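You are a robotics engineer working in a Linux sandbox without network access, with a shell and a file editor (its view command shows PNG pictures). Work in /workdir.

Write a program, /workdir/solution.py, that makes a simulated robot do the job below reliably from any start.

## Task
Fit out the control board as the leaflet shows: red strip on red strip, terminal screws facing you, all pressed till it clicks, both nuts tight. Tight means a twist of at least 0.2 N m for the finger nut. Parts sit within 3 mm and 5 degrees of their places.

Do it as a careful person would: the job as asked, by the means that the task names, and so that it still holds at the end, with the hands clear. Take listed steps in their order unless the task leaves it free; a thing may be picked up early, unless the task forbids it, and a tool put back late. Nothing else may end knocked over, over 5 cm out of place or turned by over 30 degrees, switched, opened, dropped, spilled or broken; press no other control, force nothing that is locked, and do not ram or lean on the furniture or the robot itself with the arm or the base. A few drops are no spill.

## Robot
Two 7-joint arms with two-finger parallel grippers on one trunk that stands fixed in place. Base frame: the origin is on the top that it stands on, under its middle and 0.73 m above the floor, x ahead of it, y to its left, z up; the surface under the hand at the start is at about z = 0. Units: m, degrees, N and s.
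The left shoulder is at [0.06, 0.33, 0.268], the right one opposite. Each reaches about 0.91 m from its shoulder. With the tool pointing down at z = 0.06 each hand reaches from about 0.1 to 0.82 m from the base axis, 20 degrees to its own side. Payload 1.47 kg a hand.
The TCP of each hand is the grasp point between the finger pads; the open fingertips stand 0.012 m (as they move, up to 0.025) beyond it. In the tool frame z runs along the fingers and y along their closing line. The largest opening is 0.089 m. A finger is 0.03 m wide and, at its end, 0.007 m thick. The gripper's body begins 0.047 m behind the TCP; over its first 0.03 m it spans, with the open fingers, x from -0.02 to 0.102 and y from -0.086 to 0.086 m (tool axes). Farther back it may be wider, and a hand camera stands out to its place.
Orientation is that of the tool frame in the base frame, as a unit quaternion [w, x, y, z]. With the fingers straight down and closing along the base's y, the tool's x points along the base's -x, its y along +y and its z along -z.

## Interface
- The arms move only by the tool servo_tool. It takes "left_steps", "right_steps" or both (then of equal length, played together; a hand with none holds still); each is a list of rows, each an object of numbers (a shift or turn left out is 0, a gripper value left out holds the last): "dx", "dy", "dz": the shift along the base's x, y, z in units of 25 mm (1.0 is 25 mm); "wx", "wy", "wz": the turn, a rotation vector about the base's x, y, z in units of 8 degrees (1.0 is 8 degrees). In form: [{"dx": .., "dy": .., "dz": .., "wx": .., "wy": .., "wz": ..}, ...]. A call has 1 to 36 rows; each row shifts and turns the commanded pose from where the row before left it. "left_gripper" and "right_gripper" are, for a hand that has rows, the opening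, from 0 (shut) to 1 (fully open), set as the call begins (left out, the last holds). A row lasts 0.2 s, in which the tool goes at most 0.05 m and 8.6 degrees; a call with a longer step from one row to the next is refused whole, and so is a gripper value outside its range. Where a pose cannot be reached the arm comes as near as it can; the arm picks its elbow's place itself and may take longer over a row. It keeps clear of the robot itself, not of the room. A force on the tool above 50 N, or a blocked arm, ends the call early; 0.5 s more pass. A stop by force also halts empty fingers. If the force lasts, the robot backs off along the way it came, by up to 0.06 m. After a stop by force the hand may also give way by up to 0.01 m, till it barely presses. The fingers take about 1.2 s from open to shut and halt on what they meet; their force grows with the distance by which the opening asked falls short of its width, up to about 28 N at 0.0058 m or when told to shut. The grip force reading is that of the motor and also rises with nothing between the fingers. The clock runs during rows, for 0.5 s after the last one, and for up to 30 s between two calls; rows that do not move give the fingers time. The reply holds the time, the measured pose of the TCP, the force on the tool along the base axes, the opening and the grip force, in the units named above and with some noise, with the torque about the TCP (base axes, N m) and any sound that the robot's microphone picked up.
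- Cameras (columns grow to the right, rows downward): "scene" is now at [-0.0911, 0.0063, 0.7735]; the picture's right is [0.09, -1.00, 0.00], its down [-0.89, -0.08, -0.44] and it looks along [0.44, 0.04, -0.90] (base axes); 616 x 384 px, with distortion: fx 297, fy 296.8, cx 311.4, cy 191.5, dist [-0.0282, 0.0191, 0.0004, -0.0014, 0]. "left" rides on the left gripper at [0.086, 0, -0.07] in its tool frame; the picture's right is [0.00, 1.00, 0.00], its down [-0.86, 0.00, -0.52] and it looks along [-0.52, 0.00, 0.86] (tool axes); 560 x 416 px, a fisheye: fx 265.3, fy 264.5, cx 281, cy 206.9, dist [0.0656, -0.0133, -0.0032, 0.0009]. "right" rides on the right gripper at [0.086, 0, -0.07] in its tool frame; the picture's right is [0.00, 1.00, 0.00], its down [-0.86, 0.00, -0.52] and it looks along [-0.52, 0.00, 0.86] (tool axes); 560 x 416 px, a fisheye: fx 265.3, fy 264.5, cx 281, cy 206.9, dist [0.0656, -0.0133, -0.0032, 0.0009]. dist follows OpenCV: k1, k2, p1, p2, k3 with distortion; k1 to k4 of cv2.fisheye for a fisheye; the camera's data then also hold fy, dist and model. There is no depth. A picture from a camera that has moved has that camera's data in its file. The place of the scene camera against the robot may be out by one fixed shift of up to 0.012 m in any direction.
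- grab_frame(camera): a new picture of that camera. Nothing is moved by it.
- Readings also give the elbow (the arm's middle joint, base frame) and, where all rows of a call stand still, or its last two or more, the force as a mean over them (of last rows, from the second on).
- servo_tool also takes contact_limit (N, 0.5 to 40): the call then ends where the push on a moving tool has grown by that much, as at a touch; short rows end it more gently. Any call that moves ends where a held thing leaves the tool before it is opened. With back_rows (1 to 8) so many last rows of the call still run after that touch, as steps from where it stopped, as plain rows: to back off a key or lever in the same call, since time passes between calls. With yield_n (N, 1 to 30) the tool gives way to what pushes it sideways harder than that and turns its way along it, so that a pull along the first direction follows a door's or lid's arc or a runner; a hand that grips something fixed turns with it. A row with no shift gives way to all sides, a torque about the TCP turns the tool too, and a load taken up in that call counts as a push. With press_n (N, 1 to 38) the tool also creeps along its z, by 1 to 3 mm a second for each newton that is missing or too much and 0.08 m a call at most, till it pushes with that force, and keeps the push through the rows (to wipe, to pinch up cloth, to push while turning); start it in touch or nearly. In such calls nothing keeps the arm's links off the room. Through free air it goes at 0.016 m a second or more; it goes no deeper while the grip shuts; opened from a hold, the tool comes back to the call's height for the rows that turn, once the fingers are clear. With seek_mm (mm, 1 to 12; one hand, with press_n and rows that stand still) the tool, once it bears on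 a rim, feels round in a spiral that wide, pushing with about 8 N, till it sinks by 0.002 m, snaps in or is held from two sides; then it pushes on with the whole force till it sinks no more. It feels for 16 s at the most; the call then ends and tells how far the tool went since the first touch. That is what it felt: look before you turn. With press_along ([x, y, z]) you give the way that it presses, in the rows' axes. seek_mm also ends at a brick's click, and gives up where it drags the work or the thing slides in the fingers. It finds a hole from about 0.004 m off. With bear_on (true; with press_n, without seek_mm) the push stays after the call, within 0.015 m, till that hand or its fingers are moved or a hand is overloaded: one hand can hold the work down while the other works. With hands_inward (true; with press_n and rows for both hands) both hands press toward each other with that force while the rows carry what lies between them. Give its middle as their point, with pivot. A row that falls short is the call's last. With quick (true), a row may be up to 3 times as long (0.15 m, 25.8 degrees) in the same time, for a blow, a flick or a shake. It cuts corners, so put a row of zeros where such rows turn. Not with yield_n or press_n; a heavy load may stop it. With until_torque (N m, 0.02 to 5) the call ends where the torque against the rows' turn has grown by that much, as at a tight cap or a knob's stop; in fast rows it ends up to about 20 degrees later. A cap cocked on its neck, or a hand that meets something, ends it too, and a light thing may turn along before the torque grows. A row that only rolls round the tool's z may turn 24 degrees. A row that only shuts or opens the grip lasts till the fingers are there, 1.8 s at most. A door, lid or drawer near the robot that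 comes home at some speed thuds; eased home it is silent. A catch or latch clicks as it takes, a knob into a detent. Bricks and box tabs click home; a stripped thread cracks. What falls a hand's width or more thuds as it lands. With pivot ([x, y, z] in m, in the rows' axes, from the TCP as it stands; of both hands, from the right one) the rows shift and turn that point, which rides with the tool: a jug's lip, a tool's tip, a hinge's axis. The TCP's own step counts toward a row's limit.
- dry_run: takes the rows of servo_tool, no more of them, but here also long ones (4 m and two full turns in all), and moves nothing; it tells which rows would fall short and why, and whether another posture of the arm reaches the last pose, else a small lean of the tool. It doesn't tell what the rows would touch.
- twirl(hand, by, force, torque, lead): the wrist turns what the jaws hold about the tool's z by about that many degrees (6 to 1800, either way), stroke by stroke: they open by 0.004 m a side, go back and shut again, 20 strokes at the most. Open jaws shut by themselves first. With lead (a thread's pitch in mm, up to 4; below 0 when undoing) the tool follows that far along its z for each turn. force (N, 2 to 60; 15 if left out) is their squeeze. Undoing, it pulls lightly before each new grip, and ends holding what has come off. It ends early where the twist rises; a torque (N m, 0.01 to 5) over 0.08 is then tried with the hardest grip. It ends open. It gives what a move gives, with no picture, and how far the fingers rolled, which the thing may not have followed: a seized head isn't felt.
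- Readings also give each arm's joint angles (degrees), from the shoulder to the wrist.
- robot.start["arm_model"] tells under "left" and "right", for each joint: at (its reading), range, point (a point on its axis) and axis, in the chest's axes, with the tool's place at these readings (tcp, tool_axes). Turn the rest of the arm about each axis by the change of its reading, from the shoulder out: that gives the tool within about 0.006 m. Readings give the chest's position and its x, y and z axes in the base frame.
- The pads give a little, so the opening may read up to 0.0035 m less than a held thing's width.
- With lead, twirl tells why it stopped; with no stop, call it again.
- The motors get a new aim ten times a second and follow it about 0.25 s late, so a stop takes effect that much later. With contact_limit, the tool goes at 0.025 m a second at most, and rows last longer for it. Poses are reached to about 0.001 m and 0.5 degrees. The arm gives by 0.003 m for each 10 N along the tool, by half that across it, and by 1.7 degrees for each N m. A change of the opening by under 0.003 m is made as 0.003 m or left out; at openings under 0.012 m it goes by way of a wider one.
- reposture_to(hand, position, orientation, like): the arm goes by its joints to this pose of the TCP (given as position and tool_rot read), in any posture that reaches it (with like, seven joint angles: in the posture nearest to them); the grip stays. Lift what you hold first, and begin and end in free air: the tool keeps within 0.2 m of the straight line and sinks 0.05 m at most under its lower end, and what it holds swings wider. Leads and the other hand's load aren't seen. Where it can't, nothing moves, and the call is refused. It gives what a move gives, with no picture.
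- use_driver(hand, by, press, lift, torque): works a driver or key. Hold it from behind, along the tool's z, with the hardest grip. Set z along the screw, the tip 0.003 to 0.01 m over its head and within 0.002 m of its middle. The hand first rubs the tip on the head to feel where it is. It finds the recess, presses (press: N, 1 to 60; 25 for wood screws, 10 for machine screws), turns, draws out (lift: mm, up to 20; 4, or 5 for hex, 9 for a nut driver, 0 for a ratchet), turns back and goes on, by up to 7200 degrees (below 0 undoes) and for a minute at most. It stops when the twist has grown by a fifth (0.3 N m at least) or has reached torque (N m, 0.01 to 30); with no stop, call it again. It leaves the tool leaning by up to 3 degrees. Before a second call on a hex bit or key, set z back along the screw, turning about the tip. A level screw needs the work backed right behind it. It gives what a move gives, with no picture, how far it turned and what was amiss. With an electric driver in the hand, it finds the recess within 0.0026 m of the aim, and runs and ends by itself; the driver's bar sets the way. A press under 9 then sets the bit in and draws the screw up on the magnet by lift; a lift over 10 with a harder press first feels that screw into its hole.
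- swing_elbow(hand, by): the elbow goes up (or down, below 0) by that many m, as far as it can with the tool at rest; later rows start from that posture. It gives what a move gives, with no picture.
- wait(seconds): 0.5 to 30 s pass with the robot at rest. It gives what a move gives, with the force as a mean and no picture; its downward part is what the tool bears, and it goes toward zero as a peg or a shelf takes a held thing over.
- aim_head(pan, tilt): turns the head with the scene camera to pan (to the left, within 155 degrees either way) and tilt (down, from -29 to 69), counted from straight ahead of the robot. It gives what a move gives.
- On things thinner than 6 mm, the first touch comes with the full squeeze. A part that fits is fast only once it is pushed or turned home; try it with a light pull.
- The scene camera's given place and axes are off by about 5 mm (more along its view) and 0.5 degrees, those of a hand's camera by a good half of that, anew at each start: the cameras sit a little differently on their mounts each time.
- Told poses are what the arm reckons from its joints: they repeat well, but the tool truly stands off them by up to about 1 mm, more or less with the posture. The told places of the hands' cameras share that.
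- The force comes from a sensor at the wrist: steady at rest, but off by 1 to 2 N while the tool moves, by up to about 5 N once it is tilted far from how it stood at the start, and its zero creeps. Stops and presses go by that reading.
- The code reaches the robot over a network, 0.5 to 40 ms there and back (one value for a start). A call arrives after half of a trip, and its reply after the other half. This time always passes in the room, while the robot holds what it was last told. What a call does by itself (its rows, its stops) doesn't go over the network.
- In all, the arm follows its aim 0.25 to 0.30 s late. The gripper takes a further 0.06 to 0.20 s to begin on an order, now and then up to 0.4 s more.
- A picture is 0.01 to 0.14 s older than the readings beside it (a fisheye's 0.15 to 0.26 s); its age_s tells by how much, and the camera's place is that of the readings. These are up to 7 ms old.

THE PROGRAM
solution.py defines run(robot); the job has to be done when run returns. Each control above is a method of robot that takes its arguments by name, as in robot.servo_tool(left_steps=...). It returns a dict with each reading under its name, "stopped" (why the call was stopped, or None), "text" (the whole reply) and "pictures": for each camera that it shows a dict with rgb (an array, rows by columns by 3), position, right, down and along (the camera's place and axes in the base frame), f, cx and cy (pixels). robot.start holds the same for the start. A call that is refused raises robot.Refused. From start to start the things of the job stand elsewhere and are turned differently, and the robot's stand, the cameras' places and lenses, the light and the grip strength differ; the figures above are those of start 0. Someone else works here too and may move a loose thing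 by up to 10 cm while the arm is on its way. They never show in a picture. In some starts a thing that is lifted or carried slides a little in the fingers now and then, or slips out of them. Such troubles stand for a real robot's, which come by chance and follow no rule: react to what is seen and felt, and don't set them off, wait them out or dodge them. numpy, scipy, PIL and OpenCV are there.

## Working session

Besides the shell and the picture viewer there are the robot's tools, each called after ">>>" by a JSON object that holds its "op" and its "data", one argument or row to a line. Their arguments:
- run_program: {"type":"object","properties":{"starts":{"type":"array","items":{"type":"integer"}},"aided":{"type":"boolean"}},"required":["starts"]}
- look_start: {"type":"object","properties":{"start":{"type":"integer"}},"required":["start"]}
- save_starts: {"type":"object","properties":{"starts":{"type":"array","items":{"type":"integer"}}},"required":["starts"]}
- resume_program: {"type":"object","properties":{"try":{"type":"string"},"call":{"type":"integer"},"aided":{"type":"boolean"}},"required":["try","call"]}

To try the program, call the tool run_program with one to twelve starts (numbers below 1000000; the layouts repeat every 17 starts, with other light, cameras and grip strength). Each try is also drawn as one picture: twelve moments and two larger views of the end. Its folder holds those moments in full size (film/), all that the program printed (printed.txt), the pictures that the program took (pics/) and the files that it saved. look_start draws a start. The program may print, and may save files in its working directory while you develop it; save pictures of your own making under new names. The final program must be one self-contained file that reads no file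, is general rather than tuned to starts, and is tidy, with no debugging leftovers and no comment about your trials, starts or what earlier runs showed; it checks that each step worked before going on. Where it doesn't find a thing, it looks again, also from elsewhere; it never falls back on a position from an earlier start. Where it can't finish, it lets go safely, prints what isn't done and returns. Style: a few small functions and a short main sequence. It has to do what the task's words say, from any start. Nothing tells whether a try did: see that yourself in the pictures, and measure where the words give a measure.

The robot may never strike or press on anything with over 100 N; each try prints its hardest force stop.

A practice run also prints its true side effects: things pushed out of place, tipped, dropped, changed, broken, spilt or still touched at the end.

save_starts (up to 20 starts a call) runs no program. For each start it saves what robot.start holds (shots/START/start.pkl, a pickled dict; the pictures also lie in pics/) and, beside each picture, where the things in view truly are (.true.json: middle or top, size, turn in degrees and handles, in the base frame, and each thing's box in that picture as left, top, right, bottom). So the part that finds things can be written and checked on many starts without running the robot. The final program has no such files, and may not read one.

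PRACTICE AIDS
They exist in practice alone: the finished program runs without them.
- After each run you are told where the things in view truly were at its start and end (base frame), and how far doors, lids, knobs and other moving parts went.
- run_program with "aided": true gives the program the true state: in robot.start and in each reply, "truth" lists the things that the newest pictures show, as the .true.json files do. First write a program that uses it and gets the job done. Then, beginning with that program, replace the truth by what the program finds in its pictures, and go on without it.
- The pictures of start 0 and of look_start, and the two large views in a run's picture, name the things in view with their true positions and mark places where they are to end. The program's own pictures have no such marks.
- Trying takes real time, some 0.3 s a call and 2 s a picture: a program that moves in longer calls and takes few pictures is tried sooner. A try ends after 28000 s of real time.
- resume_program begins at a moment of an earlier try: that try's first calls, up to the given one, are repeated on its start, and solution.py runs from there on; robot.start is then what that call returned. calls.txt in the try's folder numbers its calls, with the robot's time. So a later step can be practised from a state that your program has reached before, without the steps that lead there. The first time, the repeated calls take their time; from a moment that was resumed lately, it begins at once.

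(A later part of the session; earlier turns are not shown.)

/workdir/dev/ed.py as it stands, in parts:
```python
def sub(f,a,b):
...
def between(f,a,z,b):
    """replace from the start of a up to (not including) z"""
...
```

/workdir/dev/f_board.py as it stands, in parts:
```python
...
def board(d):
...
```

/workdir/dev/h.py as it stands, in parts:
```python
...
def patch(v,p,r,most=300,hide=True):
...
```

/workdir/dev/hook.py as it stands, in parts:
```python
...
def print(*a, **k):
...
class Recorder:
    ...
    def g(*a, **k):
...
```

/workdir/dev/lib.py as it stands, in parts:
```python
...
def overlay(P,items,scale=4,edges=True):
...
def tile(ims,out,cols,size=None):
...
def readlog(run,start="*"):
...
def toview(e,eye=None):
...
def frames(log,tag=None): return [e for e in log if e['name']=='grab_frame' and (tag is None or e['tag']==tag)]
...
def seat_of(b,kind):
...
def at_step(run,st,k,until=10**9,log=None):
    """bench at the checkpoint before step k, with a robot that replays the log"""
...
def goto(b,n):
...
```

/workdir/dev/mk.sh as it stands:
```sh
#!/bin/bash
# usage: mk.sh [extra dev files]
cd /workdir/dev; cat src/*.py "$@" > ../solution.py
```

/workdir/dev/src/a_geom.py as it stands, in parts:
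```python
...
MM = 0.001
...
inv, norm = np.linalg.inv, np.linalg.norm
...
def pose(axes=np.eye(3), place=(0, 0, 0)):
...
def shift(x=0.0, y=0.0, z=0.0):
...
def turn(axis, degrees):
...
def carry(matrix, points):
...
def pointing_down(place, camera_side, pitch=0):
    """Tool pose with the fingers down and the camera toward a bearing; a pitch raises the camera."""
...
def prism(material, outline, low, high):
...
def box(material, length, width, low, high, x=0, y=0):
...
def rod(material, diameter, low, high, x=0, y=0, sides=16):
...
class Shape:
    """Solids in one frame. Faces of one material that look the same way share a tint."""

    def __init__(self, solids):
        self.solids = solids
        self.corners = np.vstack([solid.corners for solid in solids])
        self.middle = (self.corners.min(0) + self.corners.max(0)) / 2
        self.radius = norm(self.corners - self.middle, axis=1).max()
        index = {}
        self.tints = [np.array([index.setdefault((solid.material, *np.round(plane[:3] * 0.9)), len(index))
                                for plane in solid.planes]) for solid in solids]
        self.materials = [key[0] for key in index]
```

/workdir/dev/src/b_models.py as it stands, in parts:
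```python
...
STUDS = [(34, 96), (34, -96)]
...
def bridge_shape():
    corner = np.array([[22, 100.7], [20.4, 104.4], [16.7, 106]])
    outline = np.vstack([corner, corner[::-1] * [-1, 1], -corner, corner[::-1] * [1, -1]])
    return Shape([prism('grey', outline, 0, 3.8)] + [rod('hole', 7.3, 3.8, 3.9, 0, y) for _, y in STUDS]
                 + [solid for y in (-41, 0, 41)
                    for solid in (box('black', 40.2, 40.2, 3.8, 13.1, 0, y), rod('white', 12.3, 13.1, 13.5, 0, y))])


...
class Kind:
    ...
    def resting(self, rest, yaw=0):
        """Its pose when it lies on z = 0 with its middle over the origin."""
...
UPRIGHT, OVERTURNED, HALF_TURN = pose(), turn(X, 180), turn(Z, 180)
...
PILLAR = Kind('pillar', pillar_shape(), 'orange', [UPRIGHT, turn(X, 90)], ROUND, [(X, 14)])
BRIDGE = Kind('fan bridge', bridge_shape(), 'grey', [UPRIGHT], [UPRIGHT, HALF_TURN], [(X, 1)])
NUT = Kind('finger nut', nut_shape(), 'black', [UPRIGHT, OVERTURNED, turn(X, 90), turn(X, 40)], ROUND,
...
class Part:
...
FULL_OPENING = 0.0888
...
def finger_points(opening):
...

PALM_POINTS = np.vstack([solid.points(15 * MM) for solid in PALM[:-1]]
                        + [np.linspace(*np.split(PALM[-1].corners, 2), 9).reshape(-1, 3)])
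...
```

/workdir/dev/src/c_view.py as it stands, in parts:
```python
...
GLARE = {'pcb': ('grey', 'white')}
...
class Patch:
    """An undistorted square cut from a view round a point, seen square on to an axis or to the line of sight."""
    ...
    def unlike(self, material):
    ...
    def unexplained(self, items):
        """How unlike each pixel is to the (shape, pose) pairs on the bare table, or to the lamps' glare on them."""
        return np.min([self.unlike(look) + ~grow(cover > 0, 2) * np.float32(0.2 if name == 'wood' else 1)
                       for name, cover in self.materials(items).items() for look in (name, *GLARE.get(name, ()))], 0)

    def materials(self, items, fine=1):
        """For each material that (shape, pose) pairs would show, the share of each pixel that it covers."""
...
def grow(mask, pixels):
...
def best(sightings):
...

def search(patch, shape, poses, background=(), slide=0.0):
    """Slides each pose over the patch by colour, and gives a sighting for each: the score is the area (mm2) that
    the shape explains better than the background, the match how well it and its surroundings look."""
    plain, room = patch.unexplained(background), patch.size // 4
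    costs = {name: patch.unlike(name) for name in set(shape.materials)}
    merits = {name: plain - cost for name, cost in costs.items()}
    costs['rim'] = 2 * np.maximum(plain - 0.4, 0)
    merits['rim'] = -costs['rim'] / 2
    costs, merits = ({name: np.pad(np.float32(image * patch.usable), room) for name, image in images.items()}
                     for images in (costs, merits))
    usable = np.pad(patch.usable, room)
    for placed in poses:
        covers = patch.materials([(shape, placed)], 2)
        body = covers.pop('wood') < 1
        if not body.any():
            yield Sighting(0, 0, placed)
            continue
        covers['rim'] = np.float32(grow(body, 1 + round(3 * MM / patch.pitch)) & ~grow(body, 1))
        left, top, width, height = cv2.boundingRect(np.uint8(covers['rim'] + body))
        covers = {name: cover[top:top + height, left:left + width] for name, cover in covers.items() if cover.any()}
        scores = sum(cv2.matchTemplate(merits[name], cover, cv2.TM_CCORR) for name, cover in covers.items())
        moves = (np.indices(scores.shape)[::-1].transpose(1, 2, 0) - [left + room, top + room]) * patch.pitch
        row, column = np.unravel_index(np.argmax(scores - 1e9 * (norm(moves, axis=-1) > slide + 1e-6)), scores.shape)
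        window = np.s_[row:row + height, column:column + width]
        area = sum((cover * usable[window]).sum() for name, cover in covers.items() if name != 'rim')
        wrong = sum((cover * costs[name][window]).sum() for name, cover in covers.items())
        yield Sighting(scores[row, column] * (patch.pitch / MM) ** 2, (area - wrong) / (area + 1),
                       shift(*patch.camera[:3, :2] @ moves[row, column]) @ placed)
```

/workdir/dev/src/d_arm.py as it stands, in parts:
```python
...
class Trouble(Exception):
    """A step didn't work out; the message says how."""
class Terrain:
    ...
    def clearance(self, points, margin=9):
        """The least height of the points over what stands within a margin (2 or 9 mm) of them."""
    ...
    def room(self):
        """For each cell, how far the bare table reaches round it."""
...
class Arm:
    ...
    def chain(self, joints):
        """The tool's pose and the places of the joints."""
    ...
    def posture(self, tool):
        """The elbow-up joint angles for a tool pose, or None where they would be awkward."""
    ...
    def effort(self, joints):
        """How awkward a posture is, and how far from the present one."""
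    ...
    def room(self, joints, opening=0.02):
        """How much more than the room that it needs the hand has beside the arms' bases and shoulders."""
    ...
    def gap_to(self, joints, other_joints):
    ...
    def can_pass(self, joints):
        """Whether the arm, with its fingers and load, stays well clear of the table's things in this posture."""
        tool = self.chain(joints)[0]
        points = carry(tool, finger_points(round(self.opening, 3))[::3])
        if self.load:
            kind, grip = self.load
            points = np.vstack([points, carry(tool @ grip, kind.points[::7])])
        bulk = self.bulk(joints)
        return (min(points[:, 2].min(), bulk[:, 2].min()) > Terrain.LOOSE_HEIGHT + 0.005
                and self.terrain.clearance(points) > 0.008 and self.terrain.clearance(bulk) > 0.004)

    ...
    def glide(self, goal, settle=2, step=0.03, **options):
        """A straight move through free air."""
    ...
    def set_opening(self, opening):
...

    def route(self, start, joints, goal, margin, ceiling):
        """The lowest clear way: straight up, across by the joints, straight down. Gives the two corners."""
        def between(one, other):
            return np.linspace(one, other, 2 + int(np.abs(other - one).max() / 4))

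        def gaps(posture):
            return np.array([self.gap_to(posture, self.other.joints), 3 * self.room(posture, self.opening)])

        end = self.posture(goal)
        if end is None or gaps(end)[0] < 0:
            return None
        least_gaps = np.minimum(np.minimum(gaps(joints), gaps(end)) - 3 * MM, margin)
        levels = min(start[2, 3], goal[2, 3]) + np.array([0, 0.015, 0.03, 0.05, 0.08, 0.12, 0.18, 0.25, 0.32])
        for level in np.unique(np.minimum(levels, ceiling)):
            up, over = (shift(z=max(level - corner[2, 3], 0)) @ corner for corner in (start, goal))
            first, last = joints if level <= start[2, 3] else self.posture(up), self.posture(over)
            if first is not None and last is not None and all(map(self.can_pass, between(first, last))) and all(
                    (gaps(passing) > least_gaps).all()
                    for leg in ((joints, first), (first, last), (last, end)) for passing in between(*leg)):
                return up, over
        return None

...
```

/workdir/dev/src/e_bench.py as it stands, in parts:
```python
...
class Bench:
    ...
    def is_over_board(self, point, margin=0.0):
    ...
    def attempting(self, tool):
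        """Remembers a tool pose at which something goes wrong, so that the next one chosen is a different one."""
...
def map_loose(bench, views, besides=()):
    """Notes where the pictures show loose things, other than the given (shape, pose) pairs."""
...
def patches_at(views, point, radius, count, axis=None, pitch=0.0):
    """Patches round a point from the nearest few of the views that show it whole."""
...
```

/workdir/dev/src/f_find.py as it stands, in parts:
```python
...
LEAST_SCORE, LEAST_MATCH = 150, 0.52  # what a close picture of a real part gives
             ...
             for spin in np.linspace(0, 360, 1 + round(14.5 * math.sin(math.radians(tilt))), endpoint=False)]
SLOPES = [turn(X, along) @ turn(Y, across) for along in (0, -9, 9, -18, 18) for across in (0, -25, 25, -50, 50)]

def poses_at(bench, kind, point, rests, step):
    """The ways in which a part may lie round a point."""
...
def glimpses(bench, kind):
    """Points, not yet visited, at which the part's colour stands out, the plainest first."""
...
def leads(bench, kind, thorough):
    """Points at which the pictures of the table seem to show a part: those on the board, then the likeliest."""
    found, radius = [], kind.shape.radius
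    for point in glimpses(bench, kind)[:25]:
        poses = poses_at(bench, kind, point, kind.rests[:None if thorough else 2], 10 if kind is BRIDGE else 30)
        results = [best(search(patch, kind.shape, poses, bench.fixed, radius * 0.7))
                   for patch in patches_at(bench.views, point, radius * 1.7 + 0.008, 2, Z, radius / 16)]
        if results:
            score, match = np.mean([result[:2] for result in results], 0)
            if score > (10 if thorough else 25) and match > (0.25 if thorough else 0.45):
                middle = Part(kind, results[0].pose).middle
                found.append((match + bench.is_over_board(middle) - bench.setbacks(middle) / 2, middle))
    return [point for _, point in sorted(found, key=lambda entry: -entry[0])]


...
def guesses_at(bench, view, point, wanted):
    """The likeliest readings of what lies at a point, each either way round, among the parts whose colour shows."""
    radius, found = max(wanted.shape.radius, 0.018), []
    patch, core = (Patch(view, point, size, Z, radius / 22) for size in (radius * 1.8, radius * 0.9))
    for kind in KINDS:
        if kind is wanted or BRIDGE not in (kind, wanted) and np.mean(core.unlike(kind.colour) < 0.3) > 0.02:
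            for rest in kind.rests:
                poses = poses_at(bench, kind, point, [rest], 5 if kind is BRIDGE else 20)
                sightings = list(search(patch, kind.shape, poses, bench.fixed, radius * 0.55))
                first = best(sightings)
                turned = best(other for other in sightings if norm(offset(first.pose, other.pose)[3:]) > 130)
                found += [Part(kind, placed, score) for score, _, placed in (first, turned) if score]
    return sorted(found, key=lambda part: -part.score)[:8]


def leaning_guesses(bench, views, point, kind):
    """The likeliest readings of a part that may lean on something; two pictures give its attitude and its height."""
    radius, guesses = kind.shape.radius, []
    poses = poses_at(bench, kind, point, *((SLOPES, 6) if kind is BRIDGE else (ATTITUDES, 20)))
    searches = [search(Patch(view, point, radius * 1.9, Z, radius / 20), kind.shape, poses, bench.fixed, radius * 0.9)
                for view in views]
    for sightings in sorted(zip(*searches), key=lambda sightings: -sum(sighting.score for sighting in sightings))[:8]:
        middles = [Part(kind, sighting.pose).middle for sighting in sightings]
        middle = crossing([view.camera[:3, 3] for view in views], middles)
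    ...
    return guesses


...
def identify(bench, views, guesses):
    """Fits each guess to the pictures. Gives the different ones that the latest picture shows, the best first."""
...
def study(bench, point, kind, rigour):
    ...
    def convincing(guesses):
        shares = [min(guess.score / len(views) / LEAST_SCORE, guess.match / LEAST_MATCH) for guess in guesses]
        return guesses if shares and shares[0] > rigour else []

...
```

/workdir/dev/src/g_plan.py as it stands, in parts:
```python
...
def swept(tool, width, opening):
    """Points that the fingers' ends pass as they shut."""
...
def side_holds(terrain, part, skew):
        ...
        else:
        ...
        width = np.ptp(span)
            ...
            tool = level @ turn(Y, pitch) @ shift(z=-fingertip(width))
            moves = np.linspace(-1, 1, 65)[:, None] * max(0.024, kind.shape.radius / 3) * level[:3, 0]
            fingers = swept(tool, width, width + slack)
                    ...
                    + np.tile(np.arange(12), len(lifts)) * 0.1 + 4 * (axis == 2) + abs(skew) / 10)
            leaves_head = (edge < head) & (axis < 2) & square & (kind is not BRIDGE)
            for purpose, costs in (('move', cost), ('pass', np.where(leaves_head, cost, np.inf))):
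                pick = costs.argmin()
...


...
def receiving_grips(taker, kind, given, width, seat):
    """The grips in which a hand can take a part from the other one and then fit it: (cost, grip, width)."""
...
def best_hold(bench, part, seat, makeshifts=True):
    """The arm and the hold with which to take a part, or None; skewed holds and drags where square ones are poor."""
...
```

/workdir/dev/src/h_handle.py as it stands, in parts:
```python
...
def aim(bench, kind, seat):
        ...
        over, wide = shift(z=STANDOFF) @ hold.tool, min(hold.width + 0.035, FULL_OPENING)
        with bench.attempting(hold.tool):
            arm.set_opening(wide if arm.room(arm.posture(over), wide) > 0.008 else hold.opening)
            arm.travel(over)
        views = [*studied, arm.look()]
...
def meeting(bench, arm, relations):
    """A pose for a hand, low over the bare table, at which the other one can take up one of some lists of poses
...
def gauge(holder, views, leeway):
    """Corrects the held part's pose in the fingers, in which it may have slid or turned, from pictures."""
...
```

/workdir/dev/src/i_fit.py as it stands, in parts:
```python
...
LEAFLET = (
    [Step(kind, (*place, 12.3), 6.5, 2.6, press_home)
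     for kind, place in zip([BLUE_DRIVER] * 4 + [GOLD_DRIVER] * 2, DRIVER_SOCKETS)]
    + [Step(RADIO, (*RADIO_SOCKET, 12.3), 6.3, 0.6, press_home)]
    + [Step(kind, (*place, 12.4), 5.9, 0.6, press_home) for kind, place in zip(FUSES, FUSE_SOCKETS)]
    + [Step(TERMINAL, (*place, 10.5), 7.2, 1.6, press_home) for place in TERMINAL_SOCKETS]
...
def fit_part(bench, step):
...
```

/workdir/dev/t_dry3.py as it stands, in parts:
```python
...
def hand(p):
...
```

View /workdir/v/br.png

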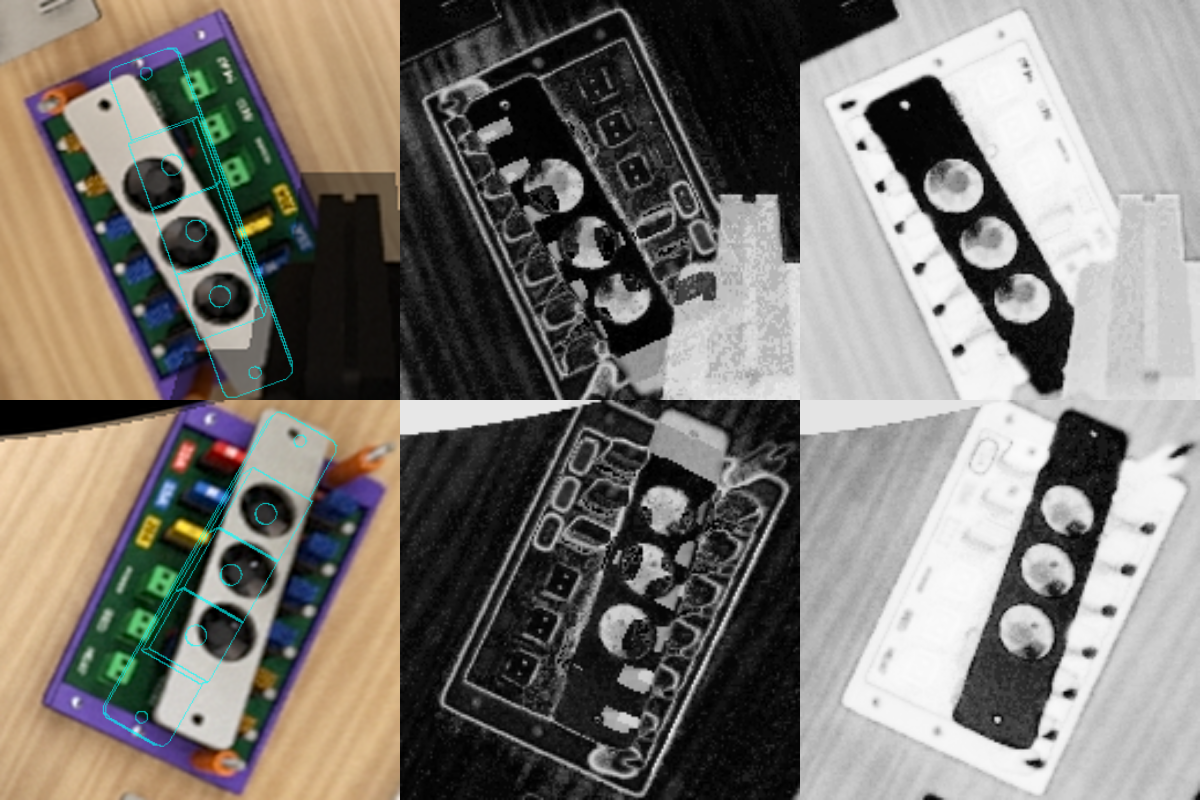

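```bash
cd /workdir/dev; export OMP_NUM_THREADS=1 OPENBLAS_NUM_THREADS=1; cat ed.py; cat > e1.py <<'E'
from ed import *
sub('b_models.py','''    return Shape([prism('grey', outline, 0, 3.8)] + [rod('hole', 7.3, 3.8, 3.9, 0, y) for _, y in STUDS]
                 + [solid for y in (-41, 0, 41)
                    for solid in (box('black', 40.2, 40.2, 3.8, 13.1, 0, y), rod('white', 12.3, 13.1, 13.5, 0, y))])''',
'''    fans = [solid for y in (-41, 0, 41) for solid in (
        rod('black', 35, -0.05, 3.8, 0, y), box('black', 40.2, 40.2, 3.8, 13.1, 0, y), rod('white', 12.3, 13.1, 13.5, 0, y))]
    return Shape([prism('grey', outline, 0, 3.8), *fans] + [rod('hole', 7.3, -0.05, 3.9, 0, y) for _, y in STUDS])''')
sub('b_models.py',"bridge_shape(), 'grey', [UPRIGHT], ","bridge_shape(), 'grey', [UPRIGHT, OVERTURNED], ")
sub('b_models.py','''PALM_POINTS = np.vstack(''','''FINGER_SWEEP = np.vstack([finger_points(opening)[::3] for opening in (0, 0.03, 0.06, FULL_OPENING)])
PALM_POINTS = np.vstack(''')
sub('c_view.py','''        return np.min([self.unlike(look) + ~grow(cover > 0, 2) * np.float32(0.2 if name == 'wood' else 1)
                       for name, cover in self.materials(items).items() for look in (name, *GLARE.get(name, ()))], 0)''',
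'''        return np.min([self.unlike(look) + 0.25 * (look != name)
                       + ~grow(cover > 0, 2) * np.float32(0.2 if name == 'wood' else 1)
                       for name, cover in self.materials(items).items() for look in (name, *GLARE.get(name, ()))], 0)''')
sub('d_arm.py','''        """Whether the arm, with its fingers and load, stays well clear of the table's things in this posture."""
        tool = self.chain(joints)[0]
        points = carry(tool, finger_points(round(self.opening, 3))[::3])''','''        """Whether the arm, with its load and at any opening, stays well clear of the table's things in this posture."""
        tool = self.chain(joints)[0]
        points = carry(tool, FINGER_SWEEP)''')
sub('d_arm.py','''    def route(self, start,''','''    def spread(self, opening):
        """Sets the opening in free air, higher up if the fingers could meet something where they are."""
        lack = 0.006 - self.terrain.clearance(carry(self.tool, FINGER_SWEEP))
        if lack > 0:
            self.glide(shift(z=min(lack, 0.06)) @ self.aim, settle=0)
        self.set_opening(opening)

    def route(self, start,''')
sub('h_handle.py','''        with bench.attempting(hold.tool):
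            arm.set_opening(wide if arm.room(arm.posture(over), wide) > 0.008 else hold.opening)
''','''        spare = min(arm.room(arm.posture(over), wide), bench.terrain.clearance(swept(over, hold.opening, wide)))
        with bench.attempting(hold.tool):
            arm.spread(wide if spare > 0.008 else hold.opening)
''')
sub('f_find.py','''SLOPES = [turn(X, along) @ turn(Y, across) for along in (0, -9, 9, -18, 18) for across in (0, -25, 25, -50, 50)]''',
'''SLOPES = [turn(X, along) @ turn(Y, across + flip)
          for along in (0, 9, 18) for across in (0, -25, 25, -50, 50) for flip in (0, 180)]''')
sub('f_find.py','(SLOPES, 6)','(SLOPES, 8)')
sub('f_find.py','''        shares = [min(guess.score / len(views) / LEAST_SCORE, guess.match / LEAST_MATCH) for guess in guesses]
''','''        least = LEAST_SCORE * len(views) * (25 if kind is BRIDGE else 1)
        shares = [min(guess.score / least, guess.match / LEAST_MATCH) for guess in guesses]
''')
sub('g_plan.py','max(0.024, kind.shape.radius / 3)','max(0.024, kind.shape.radius / 2.2)')
sub('g_plan.py','''            leaves_head = (edge < head) & (axis < 2) & square & (kind is not BRIDGE)
            for purpose, costs in (('move', cost), ('pass', np.where(leaves_head, cost, np.inf))):''',
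'''            leaves_room = (norm(moves[:, :2], axis=1) > 0.04 if kind is BRIDGE else edge < head) & (axis < 2) & square
            for purpose, costs in (('move', cost), ('pass', np.where(leaves_room, cost, np.inf))):''')
E
PYTHONPATH=. python3 e1.py
cat > t_br.py <<'E'
from lib import *
b=at_step(24,21,15); eye={a.side:a.eye for a in b.arms}
V=[toview(e,eye) for e in frames(b.log) if 1702<e['n']<1741 and 'survey' in e['stack']]
print(len(V)); b.views=V; b.visited=[]; b.parts=[]; goto(b,1739); map_loose(b,V)
t=time.time(); L=leads(b,BRIDGE,False); print([p.round(3) for p in L],time.time()-t)
kind=BRIDGE; pt=L[0]
views=[p.view for p in patches_at(V,pt,.12,2)]
t=time.time(); G=identify(b,views,leaning_guesses(b,views,pt,kind)); print(time.time()-t,[(g.score,g.match,g.middle,g.pose[2,:3]) for g in G])
part=G[0]
tile([overlay(Patch(v,part.middle,.14),[part.item]) for v in views],'br.png',2,500)
map_loose(b,views,[part.item])
t=time.time(); plan=best_hold(b,part,seat_of(b,BRIDGE)); print(time.time()-t,plan and (plan[0].side,plan[1]))
pickle.dump(part.pose,open('/workdir/v/brpose.pkl','wb'))
for pl in (part.pose, shift(.28,-.15)@BRIDGE.resting(OVERTURNED,20), shift(.38,.32)@BRIDGE.resting(OVERTURNED,70)):
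    part=Part(BRIDGE,pl); plan=best_hold(b,part,seat_of(b,BRIDGE)); arm,h=plan; given=inv(h.tool)@pl; print(arm.side,h.purpose,given[:3,3])
    if h.purpose=='pass':
        arm.load=BRIDGE,given; grips=receiving_grips(arm.other,BRIDGE,given,h.width,seat_of(b,BRIDGE))
        for _ in range(3):
            try: t=time.time(); print(meeting(b,arm,[(cost,[given@inv(g)@shift(z=-back) for back in (.06,0)]) for cost,g,_ in grips])[0][:3].round(2).tolist(),time.time()-t)
            except Trouble as e: print(e)
        arm.load=None
E
python3 t_br.py
```

```text
def sub(f,a,b):
    f='/workdir/dev/src/'+f; s=open(f).read(); assert s.count(a)==1,(f,a,s.count(a)); open(f,'w').write(s.replace(a,b))
def between(f,a,z,b):
    """replace from the start of a up to (not including) z"""
    f='/workdir/dev/src/'+f; s=open(f).read(); assert s.count(a)==1,(f,a,s.count(a)); i=s.index(a); j=s.index(z,i+1) if z else len(s); open(f,'w').write(s[:i]+b+s[j:])
10
[array([ 0.635, -0.426,  0.007]), array([-0.008,  0.284,  0.007]), array([0.644, 0.26 , 0.007]), array([ 0.024, -0.322,  0.007]), array([-0.08 , -0.003,  0.007]), array([ 0.585, -0.068,  0.007])] 1.8590483665466309
6.537460565567017 [(np.float64(3197.1613705888003), np.float32(0.7245741), array([ 0.669, -0.405,  0.045]), array([ 0.727,  0.311, -0.611]))]
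0.06983160972595215 NoneTraceback (most recent call last):
  File "/workdir/dev/t_br.py", line 15, in <module>
    part=Part(BRIDGE,pl); plan=best_hold(b,part,seat_of(b,BRIDGE)); arm,h=plan; given=inv(h.tool)@pl; print(arm.side,h.purpose,given[:3,3])
                                                                    ^^^^^
TypeError: cannot unpack non-iterable NoneType object
```

```bash
cd /workdir/dev; export OMP_NUM_THREADS=1 OPENBLAS_NUM_THREADS=1
cat > t_br2.py <<'E'
from lib import *
b=at_step(24,21,15); eye={a.side:a.eye for a in b.arms}
V=[toview(e,eye) for e in frames(b.log) if 1702<e['n']<1741 and 'survey' in e['stack']]
V0=b.views; b.visited=[]
kind=BRIDGE; radius=kind.shape.radius
for b.views in (V0,V):
  for point in glimpses(b,kind)+[b.board[:3,3]]:
    poses=poses_at(b,kind,point,kind.rests,10)
    P=patches_at(b.views,point,radius*1.7+.008,2,Z,radius/16)
    res=[best(search(p,kind.shape,poses,b.fixed,radius*.7)) for p in P]; print(point,[(round(r.score),round(float(r.match),2),r.pose[:3,3],round(r.pose[2,2])) for r in res])
  print()
tile([overlay(p,[(kind.shape,r.pose)],8) for p,r in zip(P,res)],'br.png',2,400)
E
python3 t_br2.py
```

```text
[0.595 0.313 0.004] [(3427, 0.66, array([0.644, 0.258, 0.014]), -1), (3624, 0.66, array([0.633, 0.251, 0.014]), -1)]
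[ 0.653 -0.373  0.004] [(4589, 0.75, array([ 0.704, -0.427,  0.014]), -1)]
[0.383 0.323 0.004] [(3613, 0.73, array([0.313, 0.327, 0.   ]), 1), (3064, 0.75, array([0.308, 0.33 , 0.   ]), 1)]
[0.232 0.333 0.004] [(3468, 0.73, array([0.301, 0.329, 0.   ]), 1), (4009, 0.68, array([0.302, 0.324, 0.   ]), 1)]
[-0.024  0.349  0.004] [(3585, 0.72, array([-0.013,  0.28 ,  0.014]), -1), (2905, 0.68, array([-0.015,  0.382,  0.014]), -1)]
[-0.026  0.047  0.004] [(3843, 0.56, array([-0.08 , -0.003,  0.   ]), 1)]
[0.317 0.167 0.004] [(-2553, 0.3, array([0.287, 0.235, 0.01 ]), 1), (-2847, 0.44, array([0.343, 0.238, 0.01 ]), 1)]
[0.316 0.053 0.004] [(-2766, 0.41, array([0.26 , 0.008, 0.01 ]), 1), (-3312, 0.39, array([0.39 , 0.049, 0.01 ]), 1)]
[0.116 0.184 0.004] [(-1670, 0.49, array([0.11 , 0.259, 0.014]), -1)]
[0.34 0.12 0.  ] [(-3598, 0.43, array([0.363, 0.054, 0.01 ]), 1), (-3173, 0.38, array([0.384, 0.101, 0.01 ]), 1)]

[ 0.57  -0.14   0.004] [(2861, 0.51, array([ 0.585, -0.068,  0.014]), -1), (2976, 0.55, array([ 0.579, -0.067,  0.014]), -1)]
[-0.058  0.215  0.004] [(-1893, 0.33, array([-0.087,  0.282,  0.   ]), 1), (-1185, 0.32, array([-0.132,  0.229,  0.   ]), 1)]
[0.596 0.316 0.004] [(3171, 0.65, array([0.644, 0.26 , 0.014]), -1), (3447, 0.67, array([0.611, 0.244, 0.014]), -1)]
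[0.333 0.004 0.004] [(-1751, 0.7, array([ 0.367, -0.036,  0.014]), -1), (-1732, 0.7, array([ 0.376, -0.031,  0.014]), -1)]
[-0.025  0.35   0.004] [(3586, 0.72, array([-0.008,  0.284,  0.014]), -1), (2375, 0.67, array([-0.01 ,  0.381,  0.014]), -1)]
[0.35  0.233 0.004] [(-1539, 0.62, array([0.337, 0.159, 0.014]), -1), (-1494, 0.62, array([0.344, 0.158, 0.   ]), 1)]
[ 0.574 -0.388  0.004] [(3852, 0.7, array([ 0.635, -0.426,  0.014]), -1)]
[0.004 0.513 0.004] [(-3133, 0.23, array([-0.069,  0.515,  0.   ]), 1)]
[ 0.068 -0.381  0.004] [(3183, 0.72, array([ 0.024, -0.322,  0.014]), -1), (-172, 0.57, array([ 0.013, -0.332,  0.014]), -1)]
[-0.027  0.047  0.004] [(3991, 0.58, array([-0.08 , -0.003,  0.   ]), 1)]
[0.335 0.123 0.004] [(-559, 0.74, array([0.351, 0.138, 0.024]), -1), (-444, 0.73, array([0.346, 0.139, 0.024]), -1)]
[0.116 0.185 0.004] [(-2641, 0.44, array([0.105, 0.258, 0.014]), -1), (-3627, 0.38, array([0.093, 0.255, 0.   ]), 1)]
[0.34 0.12 0.  ] [(-783, 0.73, array([0.346, 0.138, 0.024]), -1), (-220, 0.75, array([0.343, 0.141, 0.024]), -1)]
```

```bash
cd /workdir/dev; export OMP_NUM_THREADS=1 OPENBLAS_NUM_THREADS=1
grep -n "search(" src/*.py | cut -c1-170
cat > t_br2.py <<'E'
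from lib import *
src=open('src/c_view.py').read(); src=src[src.index('def search('):].replace("round(3 * MM / patch.pitch)","round(RIM / patch.pitch)"); exec(src)
b=at_step(24,21,15); eye={a.side:a.eye for a in b.arms}
V=[toview(e,eye) for e in frames(b.log) if 1702<e['n']<1741 and 'survey' in e['stack']]
V0=b.views; b.visited=[]
kind=BRIDGE; radius=kind.shape.radius
for RIM,pitch in ((.003,.002),(.010,.002)):
 for b.views in (V0,V):
  t=time.time()
  for point in glimpses(b,kind):
    poses=poses_at(b,kind,point,kind.rests,10)
    P=patches_at(b.views,point,radius*1.7+.008,2,Z,pitch)
    res=[best(search(p,kind.shape,poses,b.fixed,radius*.7)) for p in P]; print(point,[(round(r.score),round(float(r.match),2),r.pose[:2,3],round(r.pose[2,2])) for r in res])
  print(time.time()-t)
E
python3 t_br2.py
```

```text
src/c_view.py:244:def search(patch, shape, poses, background=(), slide=0.0):
src/e_bench.py:76:        _, match, placed = best(search(Patch(view, middle, 0.36, Z, 0.003), BOARD, poses, slide=0.3))
src/e_bench.py:113:    spotted = [best(search(Patch(view, board[:3, 3], 0.14, Z, 0.0015), BOARD, [board], slide=0.03)).pose for view in views]
src/e_bench.py:177:    _, match, placed = best(best(search(patch, TRAY, poses, bench.fixed, 0.12)) for patch in patches)
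src/f_find.py:41:        results = [best(search(patch, kind.shape, poses, bench.fixed, radius * 0.7))
src/f_find.py:80:                sightings = list(search(patch, kind.shape, poses, bench.fixed, radius * 0.55))
src/f_find.py:91:    searches = [search(Patch(view, point, radius * 1.9, Z, radius / 20), kind.shape, poses, bench.fixed, radius * 0.9)
src/f_find.py:102:    score, match, _ = best(search(patch, shape, [placed], background))
src/i_fit.py:17:    _, match, placed = best(search(wide, whole, [before], slide=0.02))
src/i_fit.py:90:    slipped = re.search(r'about (\d*\.\d+) N m', stopped)
[0.595 0.313 0.004] [(3116, 0.6, array([0.648, 0.26 ]), -1), (3297, 0.63, array([0.618, 0.242]), -1)]
[ 0.653 -0.373  0.004] [(4307, 0.7, array([ 0.706, -0.426]), -1)]
[0.383 0.323 0.004] [(4095, 0.78, array([0.309, 0.326]), 1), (3339, 0.76, array([0.308, 0.328]), 1)]
[0.232 0.333 0.004] [(3974, 0.77, array([0.305, 0.328]), 1), (4233, 0.69, array([0.306, 0.324]), 1)]
[-0.024  0.349  0.004] [(3299, 0.67, array([-0.012,  0.281]), -1), (2795, 0.67, array([-0.017,  0.382]), -1)]
[-0.026  0.047  0.004] [(3492, 0.48, array([-0.085,  0.002]), 1)]
[0.317 0.167 0.004] [(-2507, 0.27, array([0.282, 0.233]), 1), (-2699, 0.44, array([0.355, 0.232]), 1)]
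[0.316 0.053 0.004] [(-2610, 0.59, array([ 0.363, -0.004]), -1), (-3104, 0.4, array([0.391, 0.047]), 1)]
[0.116 0.184 0.004] [(-1787, 0.48, array([0.105, 0.258]), -1)]
5.276286363601685
[ 0.57  -0.14   0.004] [(2547, 0.44, array([ 0.583, -0.066]), -1), (2637, 0.49, array([ 0.577, -0.065]), -1)]
[-0.058  0.215  0.004] [(-1906, 0.32, array([-0.083,  0.285]), 1), (-1443, 0.27, array([-0.132,  0.219]), 1)]
[0.596 0.316 0.004] [(2910, 0.6, array([0.646, 0.261]), -1), (3126, 0.52, array([0.65 , 0.263]), -1)]
[0.333 0.004 0.004] [(-1045, 0.61, array([0.35 , 0.054]), -1), (-911, 0.64, array([0.364, 0.058]), -1)]
[-0.025  0.35   0.004] [(3291, 0.66, array([-0.013,  0.28 ]), -1), (2263, 0.65, array([-0.012,  0.384]), -1)]
[0.35  0.233 0.004] [(-298, 0.63, array([0.338, 0.163]), -1), (-179, 0.62, array([0.339, 0.159]), 1)]
[ 0.574 -0.388  0.004] [(3485, 0.64, array([ 0.637, -0.426]), -1)]
[0.004 0.513 0.004] [(-3103, 0.16, array([-0.07 ,  0.507]), -1)]
[ 0.068 -0.381  0.004] [(2968, 0.68, array([ 0.024, -0.32 ]), -1), (-219, 0.56, array([ 0.014, -0.329]), -1)]
[-0.027  0.047  0.004] [(3599, 0.49, array([-0.086,  0.001]), 1)]
[0.335 0.123 0.004] [(1130, 0.74, array([0.35 , 0.139]), -1), (1164, 0.76, array([0.343, 0.139]), -1)]
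[0.116 0.185 0.004] [(-2750, 0.42, array([0.104, 0.259]), -1), (-3602, 0.36, array([0.105, 0.259]), 1)]
6.486356496810913
[0.595 0.313 0.004] [(2154, 0.42, array([0.648, 0.262]), -1), (2037, 0.35, array([0.638, 0.252]), -1)]
[ 0.653 -0.373  0.004] [(3225, 0.51, array([ 0.672, -0.409]), -1)]
[0.383 0.323 0.004] [(4073, 0.77, array([0.309, 0.326]), 1), (3317, 0.75, array([0.308, 0.328]), 1)]
[0.232 0.333 0.004] [(3947, 0.76, array([0.305, 0.328]), 1), (4156, 0.68, array([0.306, 0.324]), 1)]
[-0.024  0.349  0.004] [(2226, 0.46, array([0.007, 0.307]), -1), (2462, 0.6, array([-0.019,  0.383]), -1)]
[-0.026  0.047  0.004] [(1920, 0.15, array([-0.085,  0.002]), 1)]
[0.317 0.167 0.004] [(-2889, 0.2, array([0.286, 0.236]), -1), (-3050, 0.37, array([0.355, 0.232]), 1)]
[0.316 0.053 0.004] [(-2651, 0.58, array([ 0.363, -0.004]), -1), (-3183, 0.38, array([0.391, 0.047]), 1)]
[0.116 0.184 0.004] [(-2057, 0.41, array([0.084, 0.252]), -1)]
4.9726784229278564
[ 0.57  -0.14   0.004] [(1577, 0.32, array([ 0.591, -0.12 ]), -1), (1523, 0.42, array([ 0.591, -0.095]), -1)]
[-0.058  0.215  0.004] [(-2411, 0.24, array([-0.081,  0.286]), 1), (-2023, 0.18, array([-0.086,  0.219]), 1)]
[0.596 0.316 0.004] [(1979, 0.42, array([0.648, 0.262]), -1), (1926, 0.29, array([0.668, 0.329]), -1)]
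[0.333 0.004 0.004] [(-1186, 0.59, array([0.349, 0.052]), -1), (-1064, 0.61, array([0.364, 0.058]), -1)]
[-0.025  0.35   0.004] [(2140, 0.44, array([-0.005,  0.289]), -1), (2019, 0.61, array([-0.014,  0.384]), -1)]
[0.35  0.233 0.004] [(-393, 0.6, array([0.338, 0.163]), -1), (-315, 0.59, array([0.339, 0.159]), 1)]
[ 0.574 -0.388  0.004] [(2184, 0.43, array([ 0.646, -0.406]), -1)]
[0.004 0.513 0.004] [(-3806, 0.06, array([-0.071,  0.513]), 1)]
[ 0.068 -0.381  0.004] [(1935, 0.48, array([ 0.021, -0.323]), -1), (-525, 0.5, array([ 0.014, -0.329]), -1)]
[-0.027  0.047  0.004] [(2075, 0.17, array([-0.086,  0.001]), 1)]
[0.335 0.123 0.004] [(958, 0.71, array([0.35 , 0.139]), -1), (1082, 0.75, array([0.343, 0.139]), -1)]
[0.116 0.185 0.004] [(-2873, 0.4, array([0.109, 0.259]), -1), (-3830, 0.32, array([0.105, 0.259]), 1)]
6.702236890792847
```

```bash
cd /workdir/dev; export OMP_NUM_THREADS=1 OPENBLAS_NUM_THREADS=1; cat > e2.py <<'E'
from ed import *
sub('b_models.py','''    return Shape([prism('grey', outline, 0, 3.8), *fans] + [rod('hole', 7.3, -0.05, 3.9, 0, y) for _, y in STUDS])''',
'''    holes = [rod('hole', 7.3, -0.05, 3.9, 0, y) for _, y in STUDS]
    return Shape([prism('grey', outline, 0, 3.8), *fans, *holes], rim=10)''')
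sub('a_geom.py','''    """Solids in one frame. Faces of one material that look the same way share a tint."""

    def __init__(self, solids):
        self.solids = solids''','''    """Solids in one frame, and the width of the band that sets them off from their surroundings.
    Faces of one material that look the same way share a tint."""

    def __init__(self, solids, rim=3):
        self.solids, self.rim = solids, rim * MM''')
sub('c_view.py','round(3 * MM / patch.pitch)','round(shape.rim / patch.pitch)')
sub('f_find.py','2, Z, radius / 16)]','2, Z, min(radius / 16, 2 * MM))]')
sub('f_find.py','Patch(view, point, size, Z, radius / 22)','Patch(view, point, size, Z, min(radius / 22, 2 * MM))')
sub('f_find.py','''    searches = [search(Patch(view, point, radius * 1.9, Z, radius / 20), kind.shape, poses, bench.fixed, radius * 0.9)
                for view in views]''','''    patches = [Patch(view, point, radius * 1.9, Z, min(radius / 20, 2.5 * MM)) for view in views]
    searches = [search(patch, kind.shape, poses, bench.fixed, radius * 0.9) for patch in patches]''')
sub('f_find.py','(25 if kind is BRIDGE else 1)','(6 if kind is BRIDGE else 1)')
E
PYTHONPATH=. python3 e2.py; python3 t_br.py
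```

```text
10
[array([0.35 , 0.139, 0.017]), array([-0.005,  0.289,  0.007]), array([ 0.021, -0.323,  0.007])] 6.118386745452881
100.92363786697388 [(np.float64(20844.745524121998), np.float32(0.77981216), array([0.341, 0.132, 0.03 ]), array([ 0.037,  0.153, -0.988]))]
0.37000322341918945 ('left', Hold(purpose='pass', tool=array([[ 0.035, -0.999, -0.   ,  0.343],
       [-0.999, -0.035,  0.   ,  0.091],
       [-0.   ,  0.   , -1.   ,  0.059],
       [ 0.   ,  0.   ,  0.   ,  1.   ]]), width=np.float64(0.044), opening=np.float64(0.055999999999999994), cost=np.float64(2.3659006354519003)))
left pass [-0.042  0.     0.023]
the hands find no place to meet
the hands find no place to meet
[[-0.0, 0.99, -0.1, 0.28], [-0.01, -0.1, -0.99, -0.02], [-1.0, -0.0, 0.01, 0.17]] 1.017406940460205
left pass [0.038 0.    0.005]
[[0.1, -0.99, 0.11, 0.39], [-0.16, -0.13, -0.98, 0.01], [0.98, 0.08, -0.17, 0.17]] 1.0704939365386963
[[-0.19, -0.95, -0.23, 0.33], [-0.19, 0.27, -0.94, -0.1], [0.96, -0.14, -0.24, 0.16]] 1.0672285556793213
the hands find no place to meet
left pass [0.036 0.    0.001]
[[-0.02, -1.0, 0.08, 0.41], [0.04, -0.08, -1.0, 0.21], [1.0, -0.01, 0.04, 0.17]] 1.1413161754608154
[[-0.17, -0.99, -0.0, 0.43], [-0.27, 0.05, -0.96, -0.03], [0.95, -0.16, -0.27, 0.19]] 1.0992317199707031
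[[-0.01, -0.93, -0.37, 0.38], [-0.03, 0.37, -0.93, -0.12], [1.0, 0.0, -0.03, 0.16]] 1.1066961288452148
```

```bash
cd /workdir/dev; export OMP_NUM_THREADS=1 OPENBLAS_NUM_THREADS=1; cat > e3.py <<'E'
from ed import *
between('h_handle.py','def meeting(bench, arm, relations):','def gauge(','''def meeting_options(bench, arm, relations):
    """Poses drawn at random that both hands can reach, as (cost, the relation's number, pose), the cheapest first."""
    other, options = arm.other, []
    for x, y, z, side, pitch, roll in bench.chance.uniform((0.14, -0.25, 0.08, 0, -100, -40),
                                                           (0.45, 0.25, 0.22, 360, 100, 40), (3500, 6)):
        tool = pointing_down((x, y, z), side, pitch) @ turn(X, roll)
        if tool[1, 2] * arm.sign < -0.2 or (joints := arm.posture(tool)) is None:
            continue
        own = arm.effort(joints) + 2 * bench.is_over_board(tool[:3, 3], 0.04) + 30 * z
        for number, (cost, poses) in enumerate(relations):
            if (tool @ poses[0])[2, 2] < 0.2 and (facing := other.posture(tool @ poses[0])) is not None:
                options.append((cost + own + other.effort(facing), number, tool))
    return sorted(options, key=lambda option: option[0])


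def meeting(bench, arm, relations):
    """A pose for a hand, low over the bare table, at which the other one can take up one of some lists of poses
    (in the first hand's frame). The lists come with a cost; gives the pose and the number of the list."""
    for _ in range(5):
        for _, number, tool in meeting_options(bench, arm, relations):
            own = [arm.posture(tool @ shift(z=-back)) for back in (0, 0.05)]
            facing = [arm.other.posture(tool @ step) for step in relations[number][1]]
            if all(joints is not None and hand.can_pass(joints) for hand, postures in ((arm, own), (arm.other, facing))
                   for joints in postures) and arm.gap_to(own[0], facing[0]) > 0.005:
                return tool, number
    raise Trouble('the hands find no place to meet')


''')
E
PYTHONPATH=. python3 e3.py
cat > t_sm.py <<'E'
# offline smoke test: replay recorded steps as far as the calls agree
from lib import *
import traceback
for run,st,ks in ((24,19,(2,8,10,13,15,16)),(24,21,(0,13,15))):
    log=readlog(run,st)
    for k in ks:
        b=at_step(run,st,k,log=log); n=b.link.robot.n; t=time.time()
        try: fit_part(b,LEAFLET[k]); print(st,k,'done',b.link.robot.n-n,round(time.time()-t))
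        except (Halt,Trouble) as e: print(st,k,type(e).__name__,e,b.link.robot.n-n,[f.name for f in traceback.extract_tb(sys.exc_info()[2])][1:6],round(time.time()-t))
E
python3 t_sm.py
```

```text
19 2 Halt 316 servo_tool reposture_to 17 ['fit_part', 'fetch', 'hand_over', 'travel', 'glide'] 13
19 8 Halt 942 servo_tool reposture_to 2 ['fit_part', 'fetch', 'aim', 'find', 'study'] 2
19 10 Halt 1070 servo_tool reposture_to 19 ['fit_part', 'fetch', 'hand_over', 'travel', 'glide'] 17
19 13 done 23 14
19 15 Halt 1281 servo_tool grab_frame 3 ['fit_part', 'fetch', 'aim', 'find', 'study'] 6
19 16 Halt 1476 servo_tool reposture_to 14 ['fit_part', 'line_up', 'travel', 'park', 'travel'] 12
21 0 Halt 89 servo_tool reposture_to 17 ['fit_part', 'fetch', 'hand_over', 'travel', 'glide'] 13
21 13 done 22 13
21 15 Halt 1686 servo_tool grab_frame 3 ['fit_part', 'fetch', 'aim', 'find', 'study'] 5
```

```bash
cd /workdir/dev; ./mk.sh hook.py; cp -r src old/src_run25; df -h /workdir | tail -1
```

```text
/dev/vda        252G  7.8G   74G  10% /
```

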